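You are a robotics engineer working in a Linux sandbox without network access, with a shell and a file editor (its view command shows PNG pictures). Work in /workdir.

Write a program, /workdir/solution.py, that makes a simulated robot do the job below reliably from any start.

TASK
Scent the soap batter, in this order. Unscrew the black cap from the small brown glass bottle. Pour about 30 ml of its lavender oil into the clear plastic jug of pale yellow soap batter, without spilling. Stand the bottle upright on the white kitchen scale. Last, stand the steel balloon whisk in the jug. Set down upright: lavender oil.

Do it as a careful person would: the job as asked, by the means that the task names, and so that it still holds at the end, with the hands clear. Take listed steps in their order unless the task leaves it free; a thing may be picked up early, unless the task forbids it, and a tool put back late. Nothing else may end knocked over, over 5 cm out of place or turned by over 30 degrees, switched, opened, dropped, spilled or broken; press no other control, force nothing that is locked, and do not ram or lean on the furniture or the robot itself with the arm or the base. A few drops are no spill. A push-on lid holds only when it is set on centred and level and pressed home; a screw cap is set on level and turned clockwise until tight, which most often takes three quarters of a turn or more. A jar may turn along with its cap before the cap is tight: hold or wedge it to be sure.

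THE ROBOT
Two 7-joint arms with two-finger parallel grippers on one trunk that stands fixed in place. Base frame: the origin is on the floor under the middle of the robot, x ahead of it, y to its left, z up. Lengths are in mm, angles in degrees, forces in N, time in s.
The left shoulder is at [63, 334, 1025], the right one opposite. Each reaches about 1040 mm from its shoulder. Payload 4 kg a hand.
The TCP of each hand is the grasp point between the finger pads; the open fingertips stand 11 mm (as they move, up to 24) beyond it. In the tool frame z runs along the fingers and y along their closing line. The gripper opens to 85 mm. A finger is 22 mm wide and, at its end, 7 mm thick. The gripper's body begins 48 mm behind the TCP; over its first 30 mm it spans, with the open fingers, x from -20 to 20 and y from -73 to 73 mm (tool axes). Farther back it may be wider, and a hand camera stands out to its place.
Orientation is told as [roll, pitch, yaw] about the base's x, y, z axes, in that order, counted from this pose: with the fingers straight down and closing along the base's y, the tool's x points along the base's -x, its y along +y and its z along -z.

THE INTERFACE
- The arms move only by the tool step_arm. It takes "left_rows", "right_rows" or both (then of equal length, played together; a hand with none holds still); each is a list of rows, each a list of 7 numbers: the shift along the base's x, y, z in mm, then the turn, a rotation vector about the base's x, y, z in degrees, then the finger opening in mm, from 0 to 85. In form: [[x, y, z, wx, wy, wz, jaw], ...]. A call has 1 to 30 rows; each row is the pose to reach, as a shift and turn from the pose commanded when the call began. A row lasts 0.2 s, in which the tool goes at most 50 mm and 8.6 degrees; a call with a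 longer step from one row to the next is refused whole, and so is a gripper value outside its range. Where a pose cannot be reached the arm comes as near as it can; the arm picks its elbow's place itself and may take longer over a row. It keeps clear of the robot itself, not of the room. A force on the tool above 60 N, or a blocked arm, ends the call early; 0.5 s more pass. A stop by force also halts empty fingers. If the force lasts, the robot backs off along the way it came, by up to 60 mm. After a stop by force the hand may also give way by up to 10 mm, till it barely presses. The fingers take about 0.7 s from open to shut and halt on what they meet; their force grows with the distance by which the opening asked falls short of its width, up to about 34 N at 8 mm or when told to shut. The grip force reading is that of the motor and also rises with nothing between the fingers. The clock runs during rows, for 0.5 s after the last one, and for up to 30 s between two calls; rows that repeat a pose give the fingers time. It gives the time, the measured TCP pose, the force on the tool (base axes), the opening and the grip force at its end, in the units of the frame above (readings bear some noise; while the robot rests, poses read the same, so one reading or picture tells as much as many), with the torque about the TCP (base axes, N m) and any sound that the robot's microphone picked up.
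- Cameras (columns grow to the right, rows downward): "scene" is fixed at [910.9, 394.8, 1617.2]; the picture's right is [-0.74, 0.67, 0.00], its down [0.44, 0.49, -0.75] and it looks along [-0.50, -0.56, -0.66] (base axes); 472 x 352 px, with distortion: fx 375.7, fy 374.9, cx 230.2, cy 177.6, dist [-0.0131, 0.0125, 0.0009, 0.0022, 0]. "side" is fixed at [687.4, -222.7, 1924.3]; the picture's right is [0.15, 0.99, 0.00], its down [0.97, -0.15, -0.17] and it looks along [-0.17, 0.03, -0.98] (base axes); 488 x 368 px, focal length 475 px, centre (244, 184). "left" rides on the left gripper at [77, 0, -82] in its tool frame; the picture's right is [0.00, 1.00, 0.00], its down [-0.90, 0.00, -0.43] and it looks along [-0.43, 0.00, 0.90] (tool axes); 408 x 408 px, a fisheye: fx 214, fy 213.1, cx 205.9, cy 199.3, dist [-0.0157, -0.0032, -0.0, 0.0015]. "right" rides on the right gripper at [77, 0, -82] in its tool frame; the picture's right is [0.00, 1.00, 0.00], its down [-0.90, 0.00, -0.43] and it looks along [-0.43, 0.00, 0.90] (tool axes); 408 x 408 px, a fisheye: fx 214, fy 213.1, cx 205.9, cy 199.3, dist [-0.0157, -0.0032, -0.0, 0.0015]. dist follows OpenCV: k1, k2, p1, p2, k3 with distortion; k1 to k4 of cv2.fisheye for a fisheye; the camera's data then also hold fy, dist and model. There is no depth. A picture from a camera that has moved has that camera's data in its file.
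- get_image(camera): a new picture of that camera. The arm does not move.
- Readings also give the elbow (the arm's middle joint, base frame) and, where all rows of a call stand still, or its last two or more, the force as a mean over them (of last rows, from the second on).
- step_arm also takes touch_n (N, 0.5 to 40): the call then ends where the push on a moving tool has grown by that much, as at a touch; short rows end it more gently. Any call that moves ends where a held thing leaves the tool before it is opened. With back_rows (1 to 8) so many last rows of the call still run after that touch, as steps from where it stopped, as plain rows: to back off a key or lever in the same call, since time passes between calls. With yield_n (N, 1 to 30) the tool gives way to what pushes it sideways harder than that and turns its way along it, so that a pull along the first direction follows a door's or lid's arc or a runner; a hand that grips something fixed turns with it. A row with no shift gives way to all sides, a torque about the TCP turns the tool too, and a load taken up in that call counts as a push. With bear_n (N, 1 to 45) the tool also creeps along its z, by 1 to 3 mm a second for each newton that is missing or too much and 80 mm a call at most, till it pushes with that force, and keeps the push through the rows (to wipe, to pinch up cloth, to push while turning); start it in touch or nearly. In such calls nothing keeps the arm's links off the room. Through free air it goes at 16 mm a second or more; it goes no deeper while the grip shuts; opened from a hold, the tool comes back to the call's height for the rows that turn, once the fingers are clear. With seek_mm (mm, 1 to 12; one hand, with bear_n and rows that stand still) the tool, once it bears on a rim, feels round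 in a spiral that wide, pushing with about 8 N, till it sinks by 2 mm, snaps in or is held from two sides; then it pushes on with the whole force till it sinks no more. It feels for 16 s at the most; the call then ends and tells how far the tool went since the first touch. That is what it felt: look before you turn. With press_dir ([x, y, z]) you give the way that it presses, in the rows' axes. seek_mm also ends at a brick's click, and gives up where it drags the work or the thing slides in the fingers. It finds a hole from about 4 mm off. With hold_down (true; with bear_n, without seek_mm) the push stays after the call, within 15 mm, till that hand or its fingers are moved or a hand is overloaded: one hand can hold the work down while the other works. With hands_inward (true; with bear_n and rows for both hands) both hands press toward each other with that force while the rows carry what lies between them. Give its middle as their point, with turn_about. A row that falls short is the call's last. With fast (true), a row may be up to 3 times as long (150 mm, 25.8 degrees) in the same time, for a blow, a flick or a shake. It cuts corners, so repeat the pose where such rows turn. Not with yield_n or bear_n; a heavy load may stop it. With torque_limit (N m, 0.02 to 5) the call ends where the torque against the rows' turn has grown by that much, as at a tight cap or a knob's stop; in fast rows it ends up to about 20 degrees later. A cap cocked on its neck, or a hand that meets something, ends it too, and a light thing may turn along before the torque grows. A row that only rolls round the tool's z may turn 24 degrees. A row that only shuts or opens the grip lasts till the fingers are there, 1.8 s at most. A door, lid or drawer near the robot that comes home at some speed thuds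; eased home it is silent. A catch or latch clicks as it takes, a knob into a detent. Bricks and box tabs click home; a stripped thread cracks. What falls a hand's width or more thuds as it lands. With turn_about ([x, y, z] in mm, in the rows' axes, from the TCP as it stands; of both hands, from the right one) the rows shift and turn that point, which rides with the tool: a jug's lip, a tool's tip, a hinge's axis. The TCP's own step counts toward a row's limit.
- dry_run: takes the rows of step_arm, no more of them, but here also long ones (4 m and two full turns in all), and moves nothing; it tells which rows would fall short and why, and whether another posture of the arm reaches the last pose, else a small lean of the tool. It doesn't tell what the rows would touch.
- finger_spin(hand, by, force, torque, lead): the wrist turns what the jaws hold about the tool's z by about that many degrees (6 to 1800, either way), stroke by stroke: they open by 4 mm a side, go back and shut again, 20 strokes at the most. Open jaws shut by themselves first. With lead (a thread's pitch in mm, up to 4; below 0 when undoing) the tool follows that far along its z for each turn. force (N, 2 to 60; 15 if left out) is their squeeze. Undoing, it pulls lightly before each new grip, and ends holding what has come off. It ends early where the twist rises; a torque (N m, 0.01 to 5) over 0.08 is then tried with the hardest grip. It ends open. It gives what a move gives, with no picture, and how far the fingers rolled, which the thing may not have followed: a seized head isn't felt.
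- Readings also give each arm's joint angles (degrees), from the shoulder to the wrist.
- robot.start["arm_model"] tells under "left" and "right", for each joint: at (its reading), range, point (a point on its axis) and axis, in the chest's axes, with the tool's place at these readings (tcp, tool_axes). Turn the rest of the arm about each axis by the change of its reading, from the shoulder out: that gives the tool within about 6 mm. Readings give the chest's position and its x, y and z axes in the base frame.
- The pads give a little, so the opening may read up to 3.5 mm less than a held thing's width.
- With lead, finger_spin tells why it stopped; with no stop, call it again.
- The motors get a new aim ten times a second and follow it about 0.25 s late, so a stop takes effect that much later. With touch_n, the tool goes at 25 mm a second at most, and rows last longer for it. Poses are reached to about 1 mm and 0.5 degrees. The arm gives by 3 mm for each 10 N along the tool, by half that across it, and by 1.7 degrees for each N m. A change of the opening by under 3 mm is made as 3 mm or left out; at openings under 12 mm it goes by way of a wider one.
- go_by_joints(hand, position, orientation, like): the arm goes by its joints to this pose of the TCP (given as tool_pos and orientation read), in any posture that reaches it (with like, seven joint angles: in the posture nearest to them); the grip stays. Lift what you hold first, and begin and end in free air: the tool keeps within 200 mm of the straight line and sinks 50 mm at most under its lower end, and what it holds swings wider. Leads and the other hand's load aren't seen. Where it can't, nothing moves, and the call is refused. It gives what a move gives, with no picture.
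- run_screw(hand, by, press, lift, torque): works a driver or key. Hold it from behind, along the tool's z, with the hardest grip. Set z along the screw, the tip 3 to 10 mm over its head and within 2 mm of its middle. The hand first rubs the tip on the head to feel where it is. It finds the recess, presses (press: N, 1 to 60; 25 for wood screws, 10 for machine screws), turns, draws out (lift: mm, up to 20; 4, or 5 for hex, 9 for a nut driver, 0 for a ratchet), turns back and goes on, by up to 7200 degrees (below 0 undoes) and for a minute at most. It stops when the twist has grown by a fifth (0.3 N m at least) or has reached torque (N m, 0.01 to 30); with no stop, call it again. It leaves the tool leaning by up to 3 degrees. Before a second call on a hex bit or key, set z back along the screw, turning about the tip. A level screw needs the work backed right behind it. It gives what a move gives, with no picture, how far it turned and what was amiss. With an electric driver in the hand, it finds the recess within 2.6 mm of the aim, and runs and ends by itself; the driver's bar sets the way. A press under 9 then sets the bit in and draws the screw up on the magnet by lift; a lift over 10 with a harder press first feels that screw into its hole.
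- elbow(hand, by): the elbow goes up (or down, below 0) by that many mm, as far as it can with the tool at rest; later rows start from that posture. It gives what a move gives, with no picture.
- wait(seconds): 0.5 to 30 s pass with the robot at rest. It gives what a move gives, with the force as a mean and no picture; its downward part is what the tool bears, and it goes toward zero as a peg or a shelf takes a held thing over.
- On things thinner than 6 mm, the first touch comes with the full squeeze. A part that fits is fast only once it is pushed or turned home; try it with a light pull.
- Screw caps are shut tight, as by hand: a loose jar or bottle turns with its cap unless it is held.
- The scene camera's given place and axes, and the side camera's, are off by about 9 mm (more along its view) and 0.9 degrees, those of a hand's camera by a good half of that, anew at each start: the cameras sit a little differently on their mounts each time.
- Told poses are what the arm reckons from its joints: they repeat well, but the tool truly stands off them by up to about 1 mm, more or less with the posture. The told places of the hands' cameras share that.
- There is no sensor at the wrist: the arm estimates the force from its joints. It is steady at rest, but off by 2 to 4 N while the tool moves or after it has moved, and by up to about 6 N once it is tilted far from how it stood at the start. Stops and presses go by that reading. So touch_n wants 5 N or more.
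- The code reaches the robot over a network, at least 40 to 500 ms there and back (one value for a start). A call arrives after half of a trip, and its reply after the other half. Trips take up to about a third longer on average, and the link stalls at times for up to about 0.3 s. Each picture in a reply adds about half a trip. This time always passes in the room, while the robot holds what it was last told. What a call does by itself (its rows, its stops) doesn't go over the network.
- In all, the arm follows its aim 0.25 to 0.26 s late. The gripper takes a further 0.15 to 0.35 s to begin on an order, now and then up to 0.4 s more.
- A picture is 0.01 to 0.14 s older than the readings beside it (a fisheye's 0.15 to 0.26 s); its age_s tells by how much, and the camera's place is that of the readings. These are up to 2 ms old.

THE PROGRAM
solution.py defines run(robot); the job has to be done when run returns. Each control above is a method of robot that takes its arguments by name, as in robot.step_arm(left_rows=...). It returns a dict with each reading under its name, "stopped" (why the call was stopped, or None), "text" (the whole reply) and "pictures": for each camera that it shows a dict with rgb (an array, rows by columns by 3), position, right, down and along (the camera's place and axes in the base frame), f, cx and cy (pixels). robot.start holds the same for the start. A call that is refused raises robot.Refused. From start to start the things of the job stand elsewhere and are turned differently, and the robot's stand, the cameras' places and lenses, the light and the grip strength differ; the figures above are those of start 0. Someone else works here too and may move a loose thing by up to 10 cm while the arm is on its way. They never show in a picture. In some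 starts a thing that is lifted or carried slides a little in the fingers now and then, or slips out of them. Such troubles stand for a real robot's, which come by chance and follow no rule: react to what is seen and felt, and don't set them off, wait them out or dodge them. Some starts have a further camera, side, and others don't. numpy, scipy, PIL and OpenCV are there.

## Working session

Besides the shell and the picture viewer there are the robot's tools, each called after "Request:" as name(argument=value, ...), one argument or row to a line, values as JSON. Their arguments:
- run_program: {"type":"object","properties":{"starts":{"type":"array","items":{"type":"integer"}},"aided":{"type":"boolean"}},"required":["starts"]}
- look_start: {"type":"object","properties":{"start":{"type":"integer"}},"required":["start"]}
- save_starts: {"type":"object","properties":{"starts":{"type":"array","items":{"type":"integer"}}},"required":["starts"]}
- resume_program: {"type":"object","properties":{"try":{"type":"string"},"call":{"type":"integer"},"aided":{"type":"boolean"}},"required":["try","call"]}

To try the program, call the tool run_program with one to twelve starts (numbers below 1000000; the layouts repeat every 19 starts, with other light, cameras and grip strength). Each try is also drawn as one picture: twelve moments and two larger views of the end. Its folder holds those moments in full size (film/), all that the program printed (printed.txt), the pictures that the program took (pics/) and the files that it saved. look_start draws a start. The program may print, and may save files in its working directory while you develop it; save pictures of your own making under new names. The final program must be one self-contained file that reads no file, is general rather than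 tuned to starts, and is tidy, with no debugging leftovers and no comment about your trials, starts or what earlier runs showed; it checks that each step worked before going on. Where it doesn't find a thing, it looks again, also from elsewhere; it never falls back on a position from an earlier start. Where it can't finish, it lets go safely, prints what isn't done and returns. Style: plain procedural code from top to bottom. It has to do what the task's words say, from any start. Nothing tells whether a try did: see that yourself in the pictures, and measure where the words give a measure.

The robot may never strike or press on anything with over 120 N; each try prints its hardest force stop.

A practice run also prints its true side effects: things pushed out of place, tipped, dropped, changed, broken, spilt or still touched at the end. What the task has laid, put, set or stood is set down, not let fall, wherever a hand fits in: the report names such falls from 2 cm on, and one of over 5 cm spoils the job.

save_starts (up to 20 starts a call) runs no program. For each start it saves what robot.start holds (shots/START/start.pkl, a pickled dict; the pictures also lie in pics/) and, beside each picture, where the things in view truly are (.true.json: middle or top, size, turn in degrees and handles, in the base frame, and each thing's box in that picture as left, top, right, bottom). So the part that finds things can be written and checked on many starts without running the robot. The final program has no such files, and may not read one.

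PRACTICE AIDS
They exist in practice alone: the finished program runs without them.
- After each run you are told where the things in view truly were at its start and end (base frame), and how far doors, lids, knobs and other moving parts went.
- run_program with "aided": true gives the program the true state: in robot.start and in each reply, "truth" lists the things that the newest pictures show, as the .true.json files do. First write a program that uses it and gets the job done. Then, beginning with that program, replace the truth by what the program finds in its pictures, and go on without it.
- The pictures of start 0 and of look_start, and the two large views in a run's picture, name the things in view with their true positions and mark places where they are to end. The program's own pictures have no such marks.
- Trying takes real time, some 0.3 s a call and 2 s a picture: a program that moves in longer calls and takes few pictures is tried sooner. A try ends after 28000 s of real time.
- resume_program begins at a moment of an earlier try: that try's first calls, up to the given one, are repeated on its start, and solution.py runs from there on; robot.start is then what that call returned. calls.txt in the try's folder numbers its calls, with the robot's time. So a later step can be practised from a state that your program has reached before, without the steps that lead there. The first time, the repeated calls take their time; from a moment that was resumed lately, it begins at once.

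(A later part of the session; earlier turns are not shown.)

```bash
cd /workdir && mkdir -p dev && cat > dev/truth.py <<'E'
import json,glob,pickle
def truth(s):
    T={}
    for f in sorted(glob.glob(f'/workdir/shots/{s}/pics/*.true.json')):
        for t in json.load(open(f))['things']:
            T.setdefault(t['name'],dict(t,cams=[]))['cams'].append(f.split('_')[-1].split('.')[0])
    return T
def start(s): return pickle.load(open(f'/workdir/shots/{s}/start.pkl','rb'))
E
python3 -c "
import sys; sys.path.insert(0,'dev')
from truth import *
for s in range(20):
    T=truth(s); d=start(s)
    print('==',s,d['left_tool_pos'],d['left_orientation'],d['right_tool_pos'],d['right_orientation'],d['chest position'],list(d['pictures']),d['pictures']['scene']['position'],d['pictures']['scene']['rgb'].shape,d['pictures']['side']['position'] if 'side' in d['pictures'] else None, d['pictures']['left']['f'],d['pictures']['left']['rgb'].shape)
    for n in sorted(T):
        t=T[n]; print('   ',n,{k:v for k,v in t.items() if k not in('name','box','moves','axis','now','shut_open')})
"
python3 -c "
from PIL import Image
for cam in ['scene','side','left','right']:
  for k in range(2):
    ims=[Image.open(f'shots/{s}/pics/000_{cam}.png') for s in range(k*10,k*10+10)]
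    W=max(i.width for i in ims);H=max(i.height for i in ims)
    o=Image.new('RGB',(W*4,H*3))
    for j,i in enumerate(ims): o.paste(i,((j%4)*W,(j//4)*H))
    o.save(f'dev/m_{cam}{k}.png')
"
```

```text
== 0 [363.5, 96.0, 1155.2] [0.0, 0.0, 0.1] [280.2, -251.0, 1246.0] [0.0, 0.0, 0.0] [-0.0, 0.1, 1024.9] ['scene', 'right', 'left', 'side'] [ 910.9  394.8 1617.2] (352, 472, 3) [ 687.4 -222.7 1924.3] 214.0 (408, 408, 3)
    kitchen scale {'centre': [530.0, 130.0, 809.0], 'size': [170.0, 220.0, 18.0], 'yaw': -90.0, 'tilt': 0, 'foot_top_z': [800.0, 818.0], 'cams': ['left', 'right', 'scene', 'side']}
    kitchen scale pan {'top': [548.0, 130.0, 818.0], 'size': [146.0, 140.0], 'yaw': -90.0, 'cams': ['left', 'right', 'scene', 'side']}
    kitchen scale tare button {'centre': [444.0, 75.0, 819.0], 'handles': [[444.0, 75.0, 821.0]], 'cams': ['left', 'right', 'scene', 'side']}
    large balloon whisk {'centre': [719.0, -181.0, 817.0], 'size': [206.0, 46.0, 47.0], 'yaw': -144.0, 'tilt': 5, 'foot_top_z': [785.0, 849.0], 'cams': ['left', 'right', 'scene', 'side']}
    lavender oil bottle {'centre': [614.0, -8.0, 842.0], 'size': [40.0, 40.0, 85.0], 'yaw': -10.0, 'tilt': 0, 'foot_top_z': [800.0, 885.0], 'cams': ['left', 'right', 'scene', 'side']}
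    lavender oil bottle cap {'centre': [614.0, -8.0, 880.0], 'size': [29.0, 28.0, 15.0], 'yaw': -10.0, 'tilt': 0, 'foot_top_z': [873.0, 888.0], 'cams': ['left', 'right', 'scene', 'side']}
    plastic funnel jug {'centre': [536.0, -471.0, 860.0], 'size': [193.0, 107.0, 120.0], 'yaw': 142.0, 'tilt': 0, 'foot_top_z': [800.0, 920.0], 'handles': [[465.0, -415.0, 880.0]], 'cams': ['left', 'right', 'scene', 'side']}
== 1 [373.7, 44.6, 1256.7] [-0.2, -0.3, 0.1] [417.6, -348.4, 1131.2] [0.0, -0.1, -0.1] [0.1, -0.1, 1024.9] ['scene', 'right', 'left', 'side'] [ 941.6 -442.8 1777.6] (352, 472, 3) [ 563.7  193.9 1904.6] 214.0 (408, 408, 3)
    kitchen scale pan {'top': [498.0, 130.0, 818.0], 'size': [146.0, 140.0], 'yaw': -90.0, 'cams': ['left', 'right', 'scene', 'side']}
    kitchen scale tare button {'centre': [394.0, 75.0, 819.0], 'handles': [[394.0, 75.0, 821.0]], 'cams': ['left', 'right', 'scene', 'side']}
    large balloon whisk {'centre': [749.0, -337.0, 817.0], 'size': [206.0, 46.0, 47.0], 'yaw': -81.0, 'tilt': 19, 'foot_top_z': [780.0, 855.0], 'cams': ['left', 'right', 'scene', 'side']}
    lavender oil bottle {'centre': [538.0, -33.0, 842.0], 'size': [40.0, 40.0, 85.0], 'yaw': -43.0, 'tilt': 0, 'foot_top_z': [800.0, 885.0], 'cams': ['left', 'right', 'scene', 'side']}
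    lavender oil bottle cap {'centre': [538.0, -33.0, 880.0], 'size': [29.0, 28.0, 15.0], 'yaw': -43.0, 'tilt': 0, 'foot_top_z': [873.0, 888.0], 'cams': ['left', 'right', 'scene', 'side']}
    plastic funnel jug {'centre': [436.0, -287.0, 860.0], 'size': [193.0, 107.0, 120.0], 'yaw': -151.0, 'tilt': 0, 'foot_top_z': [800.0, 920.0], 'handles': [[358.0, -331.0, 880.0]], 'cams': ['left', 'right', 'scene', 'side']}
== 2 [350.0, 136.9, 1209.4] [-0.1, -0.1, -0.1] [340.0, -161.0, 1192.2] [0.0, 0.0, 0.0] [-0.0, -0.1, 1024.9] ['scene', 'right', 'left', 'side'] [ 549.2 -683.9 1551.4] (352, 472, 3) [ 806.4  116.  1829.6] 214.0 (408, 408, 3)
    kitchen scale {'centre': [530.0, 180.0, 809.0], 'size': [170.0, 220.0, 18.0], 'yaw': -90.0, 'tilt': 0, 'foot_top_z': [800.0, 818.0], 'cams': ['left', 'right', 'scene', 'side']}
    kitchen scale pan {'top': [548.0, 180.0, 818.0], 'size': [146.0, 140.0], 'yaw': -90.0, 'cams': ['left', 'right', 'scene', 'side']}
    kitchen scale tare button {'centre': [444.0, 125.0, 819.0], 'handles': [[444.0, 125.0, 821.0]], 'cams': ['left', 'right', 'scene', 'side']}
    large balloon whisk {'centre': [748.0, -123.0, 817.0], 'size': [206.0, 46.0, 47.0], 'yaw': -175.0, 'tilt': 19, 'foot_top_z': [779.0, 855.0], 'cams': ['left', 'right', 'scene', 'side']}
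    lavender oil bottle {'centre': [452.0, 5.0, 842.0], 'size': [40.0, 40.0, 85.0], 'yaw': -85.0, 'tilt': 0, 'foot_top_z': [800.0, 885.0], 'cams': ['left', 'right', 'scene', 'side']}
    lavender oil bottle cap {'centre': [452.0, 5.0, 880.0], 'size': [29.0, 28.0, 15.0], 'yaw': -85.0, 'tilt': 0, 'foot_top_z': [873.0, 888.0], 'cams': ['left', 'right', 'scene', 'side']}
    plastic funnel jug {'centre': [461.0, -172.0, 860.0], 'size': [193.0, 107.0, 120.0], 'yaw': 140.0, 'tilt': 0, 'foot_top_z': [800.0, 920.0], 'handles': [[392.0, -115.0, 880.0]], 'cams': ['left', 'right', 'scene', 'side']}
== 3 [351.6, 132.5, 1155.2] [0.0, -0.1, -0.4] [328.0, -183.6, 1198.2] [0.0, 0.1, 0.0] [-0.0, 0.0, 1024.8] ['scene', 'right', 'left', 'side'] [ 1.0387e+03 -7.0000e-01  1.6433e+03] (352, 472, 3) [ 633.  -366.7 2212.4] 214.0 (408, 408, 3)
    kitchen scale {'centre': [430.0, 130.0, 809.0], 'size': [170.0, 220.0, 18.0], 'yaw': -90.0, 'tilt': 0, 'foot_top_z': [800.0, 818.0], 'cams': ['left', 'right', 'scene', 'side']}
    kitchen scale pan {'top': [448.0, 130.0, 818.0], 'size': [146.0, 140.0], 'yaw': -90.0, 'cams': ['left', 'right', 'scene', 'side']}
    kitchen scale tare button {'centre': [344.0, 75.0, 819.0], 'handles': [[344.0, 75.0, 821.0]], 'cams': ['left', 'right', 'scene', 'side']}
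    large balloon whisk {'centre': [609.0, -236.0, 817.0], 'size': [206.0, 46.0, 47.0], 'yaw': 54.0, 'tilt': 19, 'foot_top_z': [779.0, 855.0], 'cams': ['left', 'right', 'scene', 'side']}
    lavender oil bottle {'centre': [515.0, -17.0, 842.0], 'size': [40.0, 40.0, 85.0], 'yaw': 62.0, 'tilt': 0, 'foot_top_z': [800.0, 885.0], 'cams': ['left', 'right', 'scene', 'side']}
    lavender oil bottle cap {'centre': [515.0, -17.0, 880.0], 'size': [29.0, 28.0, 15.0], 'yaw': 62.0, 'tilt': 0, 'foot_top_z': [873.0, 888.0], 'cams': ['left', 'right', 'scene', 'side']}
    plastic funnel jug {'centre': [353.0, -72.0, 860.0], 'size': [193.0, 107.0, 120.0], 'yaw': -93.0, 'tilt': 0, 'foot_top_z': [800.0, 920.0], 'handles': [[348.0, -162.0, 880.0]], 'cams': ['left', 'right', 'scene', 'side']}
    steel measuring tablespoon {'centre': [592.0, 89.0, 804.0], 'size': [150.0, 42.0, 20.0], 'yaw': -82.0, 'tilt': 8, 'foot_top_z': [783.0, 824.0], 'cams': ['left', 'right', 'scene', 'side']}
== 4 [456.7, 54.2, 1209.9] [0.0, 0.1, 0.1] [386.5, -249.0, 1153.8] [0.0, 0.0, 0.0] [0.1, 0.0, 1024.8] ['scene', 'right', 'left', 'side'] [1196.2  115.3 1558.6] (352, 472, 3) [ 926.4 -137.5 2191.3] 214.0 (408, 408, 3)
    kitchen scale {'centre': [480.0, 180.0, 809.0], 'size': [170.0, 220.0, 18.0], 'yaw': -90.0, 'tilt': 0, 'foot_top_z': [800.0, 818.0], 'cams': ['left', 'right', 'scene', 'side']}
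    kitchen scale pan {'top': [498.0, 180.0, 818.0], 'size': [146.0, 140.0], 'yaw': -90.0, 'cams': ['left', 'right', 'scene', 'side']}
    kitchen scale tare button {'centre': [394.0, 125.0, 819.0], 'handles': [[394.0, 125.0, 821.0]], 'cams': ['left', 'right', 'scene', 'side']}
    large balloon whisk {'centre': [801.0, -124.0, 817.0], 'size': [206.0, 46.0, 47.0], 'yaw': 99.0, 'tilt': 30, 'foot_top_z': [778.0, 857.0], 'cams': ['left', 'right', 'scene', 'side']}
    lavender oil bottle {'centre': [526.0, -91.0, 842.0], 'size': [40.0, 40.0, 85.0], 'yaw': 52.0, 'tilt': 0, 'foot_top_z': [800.0, 885.0], 'cams': ['left', 'right', 'scene', 'side']}
    lavender oil bottle cap {'centre': [526.0, -91.0, 880.0], 'size': [29.0, 28.0, 15.0], 'yaw': 52.0, 'tilt': 0, 'foot_top_z': [873.0, 888.0], 'cams': ['left', 'right', 'scene', 'side']}
    plastic funnel jug {'centre': [405.0, -253.0, 860.0], 'size': [193.0, 107.0, 120.0], 'yaw': -169.0, 'tilt': 0, 'foot_top_z': [800.0, 920.0], 'handles': [[316.0, -270.0, 880.0]], 'cams': ['left', 'right', 'scene', 'side']}
    steel measuring tablespoon {'centre': [642.0, 139.0, 804.0], 'size': [150.0, 42.0, 20.0], 'yaw': -82.0, 'tilt': 8, 'foot_top_z': [783.0, 824.0], 'cams': ['left', 'right', 'scene', 'side']}
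== 5 [370.6, 63.0, 1130.7] [0.0, 0.1, 0.2] [319.7, -198.5, 1199.8] [0.0, 0.0, 0.0] [-0.1, -0.1, 1024.8] ['scene', 'right', 'left', 'side'] [ 967.9 -444.9 1660.8] (352, 472, 3) [ 394.3 -311.1 1887.5] 214.0 (408, 408, 3)
    alcohol spray bottle trigger {'centre': [760.0, 230.0, 980.0], 'handles': [[760.0, 237.0, 975.0]], 'pivot': [760.0, 226.0, 1003.0], 'cams': ['left', 'right', 'scene', 'side']}
    kitchen scale {'centre': [430.0, 180.0, 809.0], 'size': [170.0, 220.0, 18.0], 'yaw': -90.0, 'tilt': 0, 'foot_top_z': [800.0, 818.0], 'cams': ['left', 'right', 'scene', 'side']}
    kitchen scale pan {'top': [448.0, 180.0, 818.0], 'size': [146.0, 140.0], 'yaw': -90.0, 'cams': ['left', 'right', 'scene', 'side']}
    kitchen scale tare button {'centre': [344.0, 125.0, 819.0], 'handles': [[344.0, 125.0, 821.0]], 'cams': ['left', 'right', 'scene', 'side']}
    large balloon whisk {'centre': [730.0, -142.0, 817.0], 'size': [206.0, 46.0, 47.0], 'yaw': 137.0, 'tilt': 30, 'foot_top_z': [778.0, 857.0], 'cams': ['left', 'right', 'scene', 'side']}
    lavender oil bottle {'centre': [339.0, 11.0, 842.0], 'size': [40.0, 40.0, 85.0], 'yaw': 3.0, 'tilt': 0, 'foot_top_z': [800.0, 885.0], 'cams': ['left', 'right', 'scene', 'side']}
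    lavender oil bottle cap {'centre': [339.0, 11.0, 880.0], 'size': [29.0, 28.0, 15.0], 'yaw': 3.0, 'tilt': 0, 'foot_top_z': [873.0, 888.0], 'cams': ['left', 'right', 'scene', 'side']}
    plastic funnel jug {'centre': [431.0, -323.0, 860.0], 'size': [193.0, 107.0, 120.0], 'yaw': 62.0, 'tilt': 0, 'foot_top_z': [800.0, 920.0], 'handles': [[473.0, -243.0, 880.0]], 'cams': ['left', 'right', 'scene', 'side']}
    steel measuring tablespoon {'centre': [592.0, 139.0, 804.0], 'size': [150.0, 42.0, 20.0], 'yaw': -82.0, 'tilt': 8, 'foot_top_z': [783.0, 824.0], 'cams': ['left', 'right', 'scene', 'side']}
== 6 [372.2, 53.1, 1214.7] [0.0, 0.0, 0.0] [340.6, -309.3, 1231.1] [0.0, 0.1, 0.0] [-0.0, 0.0, 1025.0] ['scene', 'right', 'left', 'side'] [ 695.4 -766.1 1550.4] (352, 472, 3) [ 725.3 -185.2 1875.2] 214.0 (408, 408, 3)
    kitchen scale {'centre': [480.0, 180.0, 809.0], 'size': [170.0, 220.0, 18.0], 'yaw': -90.0, 'tilt': 0, 'foot_top_z': [800.0, 818.0], 'cams': ['left', 'right', 'scene', 'side']}
    kitchen scale pan {'top': [498.0, 180.0, 818.0], 'size': [146.0, 140.0], 'yaw': -90.0, 'cams': ['left', 'right', 'scene', 'side']}
    kitchen scale tare button {'centre': [394.0, 125.0, 819.0], 'handles': [[394.0, 125.0, 821.0]], 'cams': ['left', 'right', 'scene', 'side']}
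    large balloon whisk {'centre': [775.0, -210.0, 817.0], 'size': [206.0, 46.0, 47.0], 'yaw': 96.0, 'tilt': 5, 'foot_top_z': [785.0, 849.0], 'cams': ['left', 'right', 'scene', 'side']}
    lavender oil bottle {'centre': [521.0, -143.0, 842.0], 'size': [40.0, 40.0, 85.0], 'yaw': 81.0, 'tilt': 0, 'foot_top_z': [800.0, 885.0], 'cams': ['left', 'right', 'scene', 'side']}
    lavender oil bottle cap {'centre': [521.0, -143.0, 880.0], 'size': [29.0, 28.0, 15.0], 'yaw': 81.0, 'tilt': 0, 'foot_top_z': [873.0, 888.0], 'cams': ['left', 'right', 'scene', 'side']}
    plastic funnel jug {'centre': [457.0, -327.0, 860.0], 'size': [193.0, 107.0, 120.0], 'yaw': -71.0, 'tilt': 0, 'foot_top_z': [800.0, 920.0], 'handles': [[486.0, -413.0, 880.0]], 'cams': ['left', 'right', 'scene', 'side']}
== 7 [371.9, 54.1, 1169.4] [0.0, 0.0, -0.1] [389.6, -243.9, 1131.8] [0.1, -0.1, -0.1] [-0.0, -0.0, 1024.6] ['scene', 'right', 'left', 'side'] [1085.   278.8 1707.9] (352, 472, 3) [ 367.  -206.3 1999.7] 214.0 (408, 408, 3)
    kitchen scale {'centre': [480.0, 130.0, 809.0], 'size': [170.0, 220.0, 18.0], 'yaw': -90.0, 'tilt': 0, 'foot_top_z': [800.0, 818.0], 'cams': ['left', 'right', 'scene', 'side']}
    kitchen scale pan {'top': [498.0, 130.0, 818.0], 'size': [146.0, 140.0], 'yaw': -90.0, 'cams': ['left', 'right', 'scene', 'side']}
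    kitchen scale tare button {'centre': [394.0, 75.0, 819.0], 'handles': [[394.0, 75.0, 821.0]], 'cams': ['left', 'right', 'scene', 'side']}
    large balloon whisk {'centre': [851.0, -382.0, 817.0], 'size': [206.0, 46.0, 47.0], 'yaw': -97.0, 'tilt': 30, 'foot_top_z': [778.0, 857.0], 'cams': ['left', 'right', 'scene', 'side']}
    lavender oil bottle {'centre': [570.0, 3.0, 842.0], 'size': [40.0, 40.0, 85.0], 'yaw': 37.0, 'tilt': 0, 'foot_top_z': [800.0, 885.0], 'cams': ['left', 'right', 'scene', 'side']}
    lavender oil bottle cap {'centre': [570.0, 3.0, 880.0], 'size': [29.0, 28.0, 15.0], 'yaw': 37.0, 'tilt': 0, 'foot_top_z': [873.0, 888.0], 'cams': ['left', 'right', 'scene', 'side']}
    plastic funnel jug {'centre': [395.0, -403.0, 860.0], 'size': [193.0, 107.0, 120.0], 'yaw': -79.0, 'tilt': 0, 'foot_top_z': [800.0, 920.0], 'handles': [[412.0, -491.0, 880.0]], 'cams': ['left', 'right', 'scene', 'side']}
== 8 [366.9, 83.7, 1151.1] [0.0, 0.0, 0.0] [379.7, -258.8, 1165.4] [0.0, -0.1, 0.0] [-0.1, 0.1, 1024.5] ['scene', 'right', 'left', 'side'] [ 177.7 -825.4 1481.3] (352, 472, 3) [ 338.4 -353.2 1892.6] 214.0 (408, 408, 3)
    kitchen scale {'centre': [480.0, 180.0, 809.0], 'size': [170.0, 220.0, 18.0], 'yaw': -90.0, 'tilt': 0, 'foot_top_z': [800.0, 818.0], 'cams': ['left', 'right', 'scene', 'side']}
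    kitchen scale pan {'top': [498.0, 180.0, 818.0], 'size': [146.0, 140.0], 'yaw': -90.0, 'cams': ['left', 'right', 'scene', 'side']}
    kitchen scale tare button {'centre': [394.0, 125.0, 819.0], 'handles': [[394.0, 125.0, 821.0]], 'cams': ['left', 'right', 'scene', 'side']}
    large balloon whisk {'centre': [727.0, -246.0, 817.0], 'size': [206.0, 46.0, 47.0], 'yaw': -166.0, 'tilt': 30, 'foot_top_z': [778.0, 857.0], 'cams': ['left', 'right', 'scene', 'side']}
    lavender oil bottle {'centre': [348.0, 35.0, 842.0], 'size': [40.0, 40.0, 85.0], 'yaw': -4.0, 'tilt': 0, 'foot_top_z': [800.0, 885.0], 'cams': ['left', 'right', 'scene', 'side']}
    lavender oil bottle cap {'centre': [348.0, 35.0, 880.0], 'size': [29.0, 28.0, 15.0], 'yaw': -4.0, 'tilt': 0, 'foot_top_z': [873.0, 888.0], 'cams': ['left', 'right', 'scene', 'side']}
    plastic funnel jug {'centre': [457.0, -378.0, 860.0], 'size': [193.0, 107.0, 120.0], 'yaw': -16.0, 'tilt': 0, 'foot_top_z': [800.0, 920.0], 'handles': [[544.0, -402.0, 880.0]], 'cams': ['left', 'right', 'scene', 'side']}
    steel measuring tablespoon {'centre': [642.0, 139.0, 804.0], 'size': [150.0, 42.0, 20.0], 'yaw': -82.0, 'tilt': 8, 'foot_top_z': [783.0, 824.0], 'cams': ['left', 'right', 'scene', 'side']}
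== 9 [423.2, 179.7, 1130.8] [0.0, 0.0, 0.0] [390.8, -242.0, 1158.4] [-0.1, 0.0, 0.0] [-0.0, 0.1, 1024.9] ['scene', 'right', 'left', 'side'] [ 973.   452.2 1668. ] (352, 472, 3) [ 534.2 -105.  1943.3] 214.0 (408, 408, 3)
    kitchen scale {'centre': [530.0, 180.0, 809.0], 'size': [170.0, 220.0, 18.0], 'yaw': -90.0, 'tilt': 0, 'foot_top_z': [800.0, 818.0], 'cams': ['left', 'right', 'scene', 'side']}
    kitchen scale pan {'top': [548.0, 180.0, 818.0], 'size': [146.0, 140.0], 'yaw': -90.0, 'cams': ['left', 'right', 'scene', 'side']}
    kitchen scale tare button {'centre': [444.0, 125.0, 819.0], 'handles': [[444.0, 125.0, 821.0]], 'cams': ['left', 'right', 'scene', 'side']}
    large balloon whisk {'centre': [820.0, -192.0, 817.0], 'size': [206.0, 46.0, 47.0], 'yaw': 90.0, 'tilt': 19, 'foot_top_z': [780.0, 855.0], 'cams': ['left', 'right', 'scene', 'side']}
    lavender oil bottle {'centre': [623.0, -58.0, 842.0], 'size': [40.0, 40.0, 85.0], 'yaw': 111.0, 'tilt': 0, 'foot_top_z': [800.0, 885.0], 'cams': ['left', 'right', 'scene', 'side']}
< truncated lines 83-98 >
...ize': [170.0, 220.0, 18.0], 'yaw': -90.0, 'tilt': 0, 'foot_top_z': [800.0, 818.0], 'cams': ['left', 'right', 'scene', 'side']}
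    kitchen scale pan {'top': [498.0, 130.0, 818.0], 'size': [146.0, 140.0], 'yaw': -90.0, 'cams': ['left', 'right', 'scene', 'side']}
    kitchen scale tare button {'centre': [394.0, 75.0, 819.0], 'handles': [[394.0, 75.0, 821.0]], 'cams': ['left', 'right', 'scene', 'side']}
    large balloon whisk {'centre': [712.0, -174.0, 817.0], 'size': [206.0, 46.0, 47.0], 'yaw': 82.0, 'tilt': 19, 'foot_top_z': [779.0, 855.0], 'cams': ['left', 'right', 'scene', 'side']}
    lavender oil bottle {'centre': [549.0, -87.0, 842.0], 'size': [40.0, 40.0, 85.0], 'yaw': -42.0, 'tilt': 0, 'foot_top_z': [800.0, 885.0], 'cams': ['left', 'right', 'scene', 'side']}
    lavender oil bottle cap {'centre': [549.0, -87.0, 880.0], 'size': [29.0, 28.0, 15.0], 'yaw': -42.0, 'tilt': 0, 'foot_top_z': [873.0, 888.0], 'cams': ['left', 'right', 'scene', 'side']}
    plastic funnel jug {'centre': [429.0, -420.0, 860.0], 'size': [193.0, 107.0, 120.0], 'yaw': -172.0, 'tilt': 0, 'foot_top_z': [800.0, 920.0], 'handles': [[340.0, -432.0, 880.0]], 'cams': ['left', 'right', 'scene', 'side']}
    steel measuring tablespoon {'centre': [642.0, 89.0, 804.0], 'size': [150.0, 42.0, 20.0], 'yaw': -82.0, 'tilt': 8, 'foot_top_z': [783.0, 824.0], 'cams': ['left', 'right', 'scene', 'side']}
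== 12 [458.8, 31.0, 1152.4] [0.0, 0.0, 0.0] [459.7, -446.0, 1131.2] [-0.1, -0.1, 0.0] [-0.0, -0.0, 1024.8] ['scene', 'right', 'left', 'side'] [1125.3   97.  1753.3] (352, 472, 3) [ 701.3  377.7 2212.1] 214.0 (408, 408, 3)
    alcohol spray bottle trigger {'centre': [810.0, 231.0, 980.0], 'handles': [[810.0, 237.0, 975.0]], 'pivot': [810.0, 226.0, 1003.0], 'cams': ['left', 'right', 'scene', 'side']}
    kitchen scale {'centre': [480.0, 180.0, 809.0], 'size': [170.0, 220.0, 18.0], 'yaw': -90.0, 'tilt': 0, 'foot_top_z': [800.0, 818.0], 'cams': ['left', 'right', 'scene', 'side']}
    kitchen scale pan {'top': [498.0, 180.0, 818.0], 'size': [146.0, 140.0], 'yaw': -90.0, 'cams': ['left', 'right', 'scene', 'side']}
    kitchen scale tare button {'centre': [394.0, 125.0, 819.0], 'handles': [[394.0, 125.0, 821.0]], 'cams': ['left', 'right', 'scene', 'side']}
    large balloon whisk {'centre': [774.0, -142.0, 817.0], 'size': [206.0, 46.0, 47.0], 'yaw': -21.0, 'tilt': 30, 'foot_top_z': [778.0, 857.0], 'cams': ['left', 'right', 'scene', 'side']}
    lavender oil bottle {'centre': [521.0, -202.0, 842.0], 'size': [40.0, 40.0, 85.0], 'yaw': -18.0, 'tilt': 0, 'foot_top_z': [800.0, 885.0], 'cams': ['left', 'right', 'scene', 'side']}
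    lavender oil bottle cap {'centre': [521.0, -202.0, 880.0], 'size': [29.0, 28.0, 15.0], 'yaw': -18.0, 'tilt': 0, 'foot_top_z': [873.0, 888.0], 'cams': ['left', 'right', 'scene', 'side']}
    plastic funnel jug {'centre': [491.0, -399.0, 860.0], 'size': [193.0, 107.0, 120.0], 'yaw': 45.0, 'tilt': 0, 'foot_top_z': [800.0, 920.0], 'handles': [[555.0, -334.0, 880.0]], 'cams': ['left', 'right', 'scene', 'side']}
    steel measuring tablespoon {'centre': [642.0, 139.0, 804.0], 'size': [150.0, 42.0, 20.0], 'yaw': -82.0, 'tilt': 8, 'foot_top_z': [783.0, 824.0], 'cams': ['left', 'right', 'scene', 'side']}
== 13 [350.3, 135.3, 1156.6] [0.0, 0.1, 0.0] [404.2, -218.0, 1131.1] [0.2, 0.1, 0.0] [-0.1, 0.3, 1024.8] ['scene', 'right', 'left', 'side'] [ 967.3 -455.7 1659.4] (352, 472, 3) [ 852.9  167.6 1845.6] 214.0 (408, 408, 3)
    kitchen scale {'centre': [530.0, 230.0, 809.0], 'size': [170.0, 220.0, 18.0], 'yaw': -90.0, 'tilt': 0, 'foot_top_z': [800.0, 818.0], 'cams': ['left', 'right', 'scene', 'side']}
    kitchen scale pan {'top': [548.0, 230.0, 818.0], 'size': [146.0, 140.0], 'yaw': -90.0, 'cams': ['left', 'right', 'scene', 'side']}
    kitchen scale tare button {'centre': [444.0, 175.0, 819.0], 'handles': [[444.0, 175.0, 821.0]], 'cams': ['left', 'right', 'scene', 'side']}
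    large balloon whisk {'centre': [809.0, -104.0, 817.0], 'size': [206.0, 46.0, 47.0], 'yaw': -168.0, 'tilt': 30, 'foot_top_z': [778.0, 857.0], 'cams': ['left', 'right', 'scene', 'side']}
    lavender oil bottle {'centre': [462.0, -13.0, 842.0], 'size': [40.0, 40.0, 85.0], 'yaw': 34.0, 'tilt': 0, 'foot_top_z': [800.0, 885.0], 'cams': ['left', 'right', 'scene', 'side']}
    lavender oil bottle cap {'centre': [462.0, -13.0, 880.0], 'size': [29.0, 28.0, 15.0], 'yaw': 34.0, 'tilt': 0, 'foot_top_z': [873.0, 888.0], 'cams': ['left', 'right', 'scene', 'side']}
    plastic funnel jug {'centre': [469.0, -189.0, 860.0], 'size': [193.0, 107.0, 120.0], 'yaw': -102.0, 'tilt': 0, 'foot_top_z': [800.0, 920.0], 'handles': [[450.0, -277.0, 880.0]], 'cams': ['left', 'right', 'scene', 'side']}
== 14 [361.4, 104.9, 1159.0] [0.0, -0.1, 0.0] [384.2, -253.3, 1155.5] [0.0, -0.1, 0.0] [0.1, -0.0, 1024.8] ['scene', 'right', 'left', 'side'] [1112.1  199.9 1543.2] (352, 472, 3) [ 682.3 -202.9 1858.1] 214.0 (408, 408, 3)
    kitchen scale {'centre': [430.0, 180.0, 809.0], 'size': [170.0, 220.0, 18.0], 'yaw': -90.0, 'tilt': 0, 'foot_top_z': [800.0, 818.0], 'cams': ['left', 'right', 'scene', 'side']}
    kitchen scale pan {'top': [448.0, 180.0, 818.0], 'size': [146.0, 140.0], 'yaw': -90.0, 'cams': ['left', 'right', 'scene', 'side']}
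    kitchen scale tare button {'centre': [344.0, 125.0, 819.0], 'handles': [[344.0, 125.0, 821.0]], 'cams': ['left', 'right', 'scene', 'side']}
    large balloon whisk {'centre': [723.0, -166.0, 817.0], 'size': [206.0, 46.0, 47.0], 'yaw': 90.0, 'tilt': 19, 'foot_top_z': [779.0, 855.0], 'cams': ['left', 'right', 'scene', 'side']}
    lavender oil bottle {'centre': [482.0, -57.0, 842.0], 'size': [40.0, 40.0, 85.0], 'yaw': 20.0, 'tilt': 0, 'foot_top_z': [800.0, 885.0], 'cams': ['left', 'right', 'scene', 'side']}
    lavender oil bottle cap {'centre': [482.0, -57.0, 880.0], 'size': [29.0, 28.0, 15.0], 'yaw': 20.0, 'tilt': 0, 'foot_top_z': [873.0, 888.0], 'cams': ['left', 'right', 'scene', 'side']}
    plastic funnel jug {'centre': [396.0, -223.0, 860.0], 'size': [193.0, 107.0, 120.0], 'yaw': 68.0, 'tilt': 0, 'foot_top_z': [800.0, 920.0], 'handles': [[429.0, -139.0, 880.0]], 'cams': ['left', 'right', 'scene', 'side']}
    steel measuring tablespoon {'centre': [592.0, 139.0, 804.0], 'size': [150.0, 42.0, 20.0], 'yaw': -82.0, 'tilt': 8, 'foot_top_z': [783.0, 824.0], 'cams': ['left', 'right', 'scene', 'side']}
== 15 [376.0, 18.1, 1232.6] [0.0, 0.0, 0.0] [345.4, -303.5, 1222.2] [0.0, 0.0, 0.0] [-0.1, -0.0, 1024.6] ['scene', 'right', 'left', 'side'] [1008.9  -35.  1714. ] (352, 472, 3) [ 567.5  -50.2 2252.9] 214.0 (408, 408, 3)
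    kitchen scale {'centre': [480.0, 130.0, 809.0], 'size': [170.0, 220.0, 18.0], 'yaw': -90.0, 'tilt': 0, 'foot_top_z': [800.0, 818.0], 'cams': ['left', 'right', 'scene', 'side']}
    kitchen scale pan {'top': [498.0, 130.0, 818.0], 'size': [146.0, 140.0], 'yaw': -90.0, 'cams': ['left', 'right', 'scene', 'side']}
    kitchen scale tare button {'centre': [394.0, 75.0, 819.0], 'handles': [[394.0, 75.0, 821.0]], 'cams': ['left', 'right', 'scene', 'side']}
    large balloon whisk {'centre': [704.0, -218.0, 817.0], 'size': [206.0, 46.0, 47.0], 'yaw': -105.0, 'tilt': 59, 'foot_top_z': [777.0, 857.0], 'cams': ['left', 'right', 'scene', 'side']}
    lavender oil bottle {'centre': [412.0, -132.0, 842.0], 'size': [40.0, 40.0, 85.0], 'yaw': 113.0, 'tilt': 0, 'foot_top_z': [800.0, 885.0], 'cams': ['left', 'right', 'scene', 'side']}
    lavender oil bottle cap {'centre': [412.0, -132.0, 880.0], 'size': [29.0, 28.0, 15.0], 'yaw': 113.0, 'tilt': 0, 'foot_top_z': [873.0, 888.0], 'cams': ['left', 'right', 'scene', 'side']}
    plastic funnel jug {'centre': [476.0, -271.0, 860.0], 'size': [193.0, 107.0, 120.0], 'yaw': 90.0, 'tilt': 0, 'foot_top_z': [800.0, 920.0], 'handles': [[476.0, -181.0, 880.0]], 'cams': ['left', 'right', 'scene', 'side']}
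== 16 [539.8, 62.1, 1130.8] [0.0, 0.0, -0.1] [303.2, -223.8, 1232.9] [0.0, -0.1, -0.1] [-0.2, 0.1, 1024.8] ['scene', 'right', 'left', 'side'] [ 918.6 -493.1 1783.4] (352, 472, 3) [ 349.2 -253.3 1902.2] 214.0 (408, 408, 3)
    alcohol spray bottle {'centre': [860.0, 200.0, 912.0], 'size': [99.0, 52.0, 225.0], 'yaw': -90.0, 'tilt': 0, 'foot_top_z': [800.0, 1025.0], 'cams': ['left', 'right', 'scene', 'side']}
    alcohol spray bottle trigger {'centre': [860.0, 230.0, 980.0], 'handles': [[860.0, 237.0, 975.0]], 'pivot': [860.0, 226.0, 1003.0], 'cams': ['left', 'right', 'scene', 'side']}
    kitchen scale {'centre': [530.0, 180.0, 809.0], 'size': [170.0, 220.0, 18.0], 'yaw': -90.0, 'tilt': 0, 'foot_top_z': [800.0, 818.0], 'cams': ['left', 'right', 'scene', 'side']}
    kitchen scale pan {'top': [548.0, 180.0, 818.0], 'size': [146.0, 140.0], 'yaw': -90.0, 'cams': ['left', 'right', 'scene', 'side']}
    kitchen scale tare button {'centre': [444.0, 125.0, 819.0], 'handles': [[444.0, 125.0, 821.0]], 'cams': ['left', 'right', 'scene', 'side']}
    large balloon whisk {'centre': [864.0, -223.0, 817.0], 'size': [206.0, 46.0, 47.0], 'yaw': -58.0, 'tilt': 19, 'foot_top_z': [779.0, 855.0], 'cams': ['left', 'right', 'scene', 'side']}
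    lavender oil bottle {'centre': [481.0, -7.0, 842.0], 'size': [40.0, 40.0, 85.0], 'yaw': -63.0, 'tilt': 0, 'foot_top_z': [800.0, 885.0], 'cams': ['left', 'right', 'scene', 'side']}
    lavender oil bottle cap {'centre': [481.0, -7.0, 880.0], 'size': [29.0, 28.0, 15.0], 'yaw': -63.0, 'tilt': 0, 'foot_top_z': [873.0, 888.0], 'cams': ['left', 'right', 'scene', 'side']}
    plastic funnel jug {'centre': [470.0, -364.0, 860.0], 'size': [193.0, 107.0, 120.0], 'yaw': -11.0, 'tilt': 0, 'foot_top_z': [800.0, 920.0], 'handles': [[558.0, -382.0, 880.0]], 'cams': ['left', 'right', 'scene', 'side']}
    steel measuring tablespoon {'centre': [692.0, 139.0, 804.0], 'size': [150.0, 42.0, 20.0], 'yaw': -82.0, 'tilt': 8, 'foot_top_z': [783.0, 824.0], 'cams': ['left', 'right', 'scene', 'side']}
== 17 [368.5, 73.9, 1181.9] [0.1, -0.1, -0.1] [376.1, -265.3, 1130.9] [0.0, -0.1, -0.1] [0.1, 0.1, 1025.1] ['scene', 'right', 'left', 'side'] [ 949.3  365.7 1556.8] (352, 472, 3) [ 484.5   73.8 1852. ] 214.0 (408, 408, 3)
    kitchen scale {'centre': [480.0, 130.0, 809.0], 'size': [170.0, 220.0, 18.0], 'yaw': -90.0, 'tilt': 0, 'foot_top_z': [800.0, 818.0], 'cams': ['left', 'right', 'scene', 'side']}
    kitchen scale pan {'top': [498.0, 130.0, 818.0], 'size': [146.0, 140.0], 'yaw': -90.0, 'cams': ['left', 'right', 'scene', 'side']}
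    kitchen scale tare button {'centre': [394.0, 75.0, 819.0], 'handles': [[394.0, 75.0, 821.0]], 'cams': ['left', 'right', 'scene', 'side']}
    large balloon whisk {'centre': [679.0, -112.0, 817.0], 'size': [206.0, 46.0, 47.0], 'yaw': -19.0, 'tilt': 5, 'foot_top_z': [785.0, 849.0], 'cams': ['left', 'right', 'scene', 'side']}
    lavender oil bottle {'centre': [524.0, -97.0, 842.0], 'size': [40.0, 40.0, 85.0], 'yaw': 132.0, 'tilt': 0, 'foot_top_z': [800.0, 885.0], 'cams': ['left', 'right', 'scene', 'side']}
    lavender oil bottle cap {'centre': [524.0, -97.0, 880.0], 'size': [29.0, 28.0, 15.0], 'yaw': 132.0, 'tilt': 0, 'foot_top_z': [873.0, 888.0], 'cams': ['left', 'right', 'scene', 'side']}
    plastic funnel jug {'centre': [459.0, -334.0, 860.0], 'size': [193.0, 107.0, 120.0], 'yaw': -20.0, 'tilt': 0, 'foot_top_z': [800.0, 920.0], 'handles': [[544.0, -364.0, 880.0]], 'cams': ['left', 'right', 'scene', 'side']}
== 18 [539.9, 61.9, 1131.0] [0.0, 0.0, 0.0] [297.1, -230.4, 1232.6] [0.0, 0.0, 0.0] [0.0, -0.2, 1024.9] ['scene', 'right', 'left', 'side'] [ 910.3 -638.4 1647.2] (352, 472, 3) [ 423.5  138.7 1911.6] 214.0 (408, 408, 3)
    alcohol spray bottle {'centre': [860.0, 200.0, 912.0], 'size': [99.0, 52.0, 225.0], 'yaw': -90.0, 'tilt': 0, 'foot_top_z': [800.0, 1025.0], 'cams': ['left', 'right', 'scene', 'side']}
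    alcohol spray bottle trigger {'centre': [860.0, 230.0, 980.0], 'handles': [[860.0, 237.0, 975.0]], 'pivot': [860.0, 226.0, 1003.0], 'cams': ['left', 'right', 'scene', 'side']}
    kitchen scale {'centre': [530.0, 180.0, 809.0], 'size': [170.0, 220.0, 18.0], 'yaw': -90.0, 'tilt': 0, 'foot_top_z': [800.0, 818.0], 'cams': ['left', 'right', 'scene', 'side']}
    kitchen scale pan {'top': [548.0, 180.0, 818.0], 'size': [146.0, 140.0], 'yaw': -90.0, 'cams': ['left', 'right', 'scene', 'side']}
    kitchen scale tare button {'centre': [444.0, 125.0, 819.0], 'handles': [[444.0, 125.0, 821.0]], 'cams': ['left', 'right', 'scene', 'side']}
    large balloon whisk {'centre': [777.0, -250.0, 817.0], 'size': [206.0, 46.0, 47.0], 'yaw': -148.0, 'tilt': 5, 'foot_top_z': [785.0, 849.0], 'cams': ['left', 'right', 'scene', 'side']}
    lavender oil bottle {'centre': [425.0, -115.0, 842.0], 'size': [40.0, 40.0, 85.0], 'yaw': -7.0, 'tilt': 0, 'foot_top_z': [800.0, 885.0], 'cams': ['left', 'right', 'scene', 'side']}
    lavender oil bottle cap {'centre': [425.0, -115.0, 880.0], 'size': [29.0, 28.0, 15.0], 'yaw': -7.0, 'tilt': 0, 'foot_top_z': [873.0, 888.0], 'cams': ['left', 'right', 'scene', 'side']}
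    plastic funnel jug {'centre': [482.0, -336.0, 860.0], 'size': [193.0, 107.0, 120.0], 'yaw': -158.0, 'tilt': 0, 'foot_top_z': [800.0, 920.0], 'handles': [[398.0, -370.0, 880.0]], 'cams': ['left', 'right', 'scene', 'side']}
    steel measuring tablespoon {'centre': [692.0, 139.0, 804.0], 'size': [150.0, 42.0, 20.0], 'yaw': -82.0, 'tilt': 8, 'foot_top_z': [783.0, 824.0], 'cams': ['left', 'right', 'scene', 'side']}
== 19 [457.1, 49.3, 1175.0] [-0.1, 0.0, 0.0] [379.9, -259.8, 1131.0] [0.0, -0.1, -0.1] [0.2, -0.1, 1024.9] ['scene', 'right', 'left', 'side'] [1168.7 -193.4 1690.3] (352, 472, 3) [ 540.3 -316.7 1926.8] 214.0 (408, 408, 3)
    kitchen scale {'centre': [530.0, 130.0, 809.0], 'size': [170.0, 220.0, 18.0], 'yaw': -90.0, 'tilt': 0, 'foot_top_z': [800.0, 818.0], 'cams': ['left', 'right', 'scene', 'side']}
    kitchen scale pan {'top': [548.0, 130.0, 818.0], 'size': [146.0, 140.0], 'yaw': -90.0, 'cams': ['left', 'right', 'scene', 'side']}
    kitchen scale tare button {'centre': [444.0, 75.0, 819.0], 'handles': [[444.0, 75.0, 821.0]], 'cams': ['left', 'right', 'scene', 'side']}
    large balloon whisk {'centre': [719.0, -181.0, 817.0], 'size': [206.0, 46.0, 47.0], 'yaw': -144.0, 'tilt': 5, 'foot_top_z': [785.0, 849.0], 'cams': ['left', 'right', 'scene', 'side']}
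    lavender oil bottle {'centre': [614.0, -8.0, 842.0], 'size': [40.0, 40.0, 85.0], 'yaw': -10.0, 'tilt': 0, 'foot_top_z': [800.0, 885.0], 'cams': ['left', 'right', 'scene', 'side']}
    lavender oil bottle cap {'centre': [614.0, -8.0, 880.0], 'size': [29.0, 28.0, 15.0], 'yaw': -10.0, 'tilt': 0, 'foot_top_z': [873.0, 888.0], 'cams': ['left', 'right', 'scene', 'side']}
    plastic funnel jug {'centre': [536.0, -471.0, 860.0], 'size': [193.0, 107.0, 120.0], 'yaw': 142.0, 'tilt': 0, 'foot_top_z': [800.0, 920.0], 'handles': [[465.0, -415.0, 880.0]], 'cams': ['left', 'right', 'scene', 'side']}
    steel measuring tablespoon {'centre': [692.0, 89.0, 804.0], 'size': [150.0, 42.0, 20.0], 'yaw': -82.0, 'tilt': 8, 'foot_top_z': [783.0, 824.0], 'cams': ['left', 'right', 'scene', 'side']}
```

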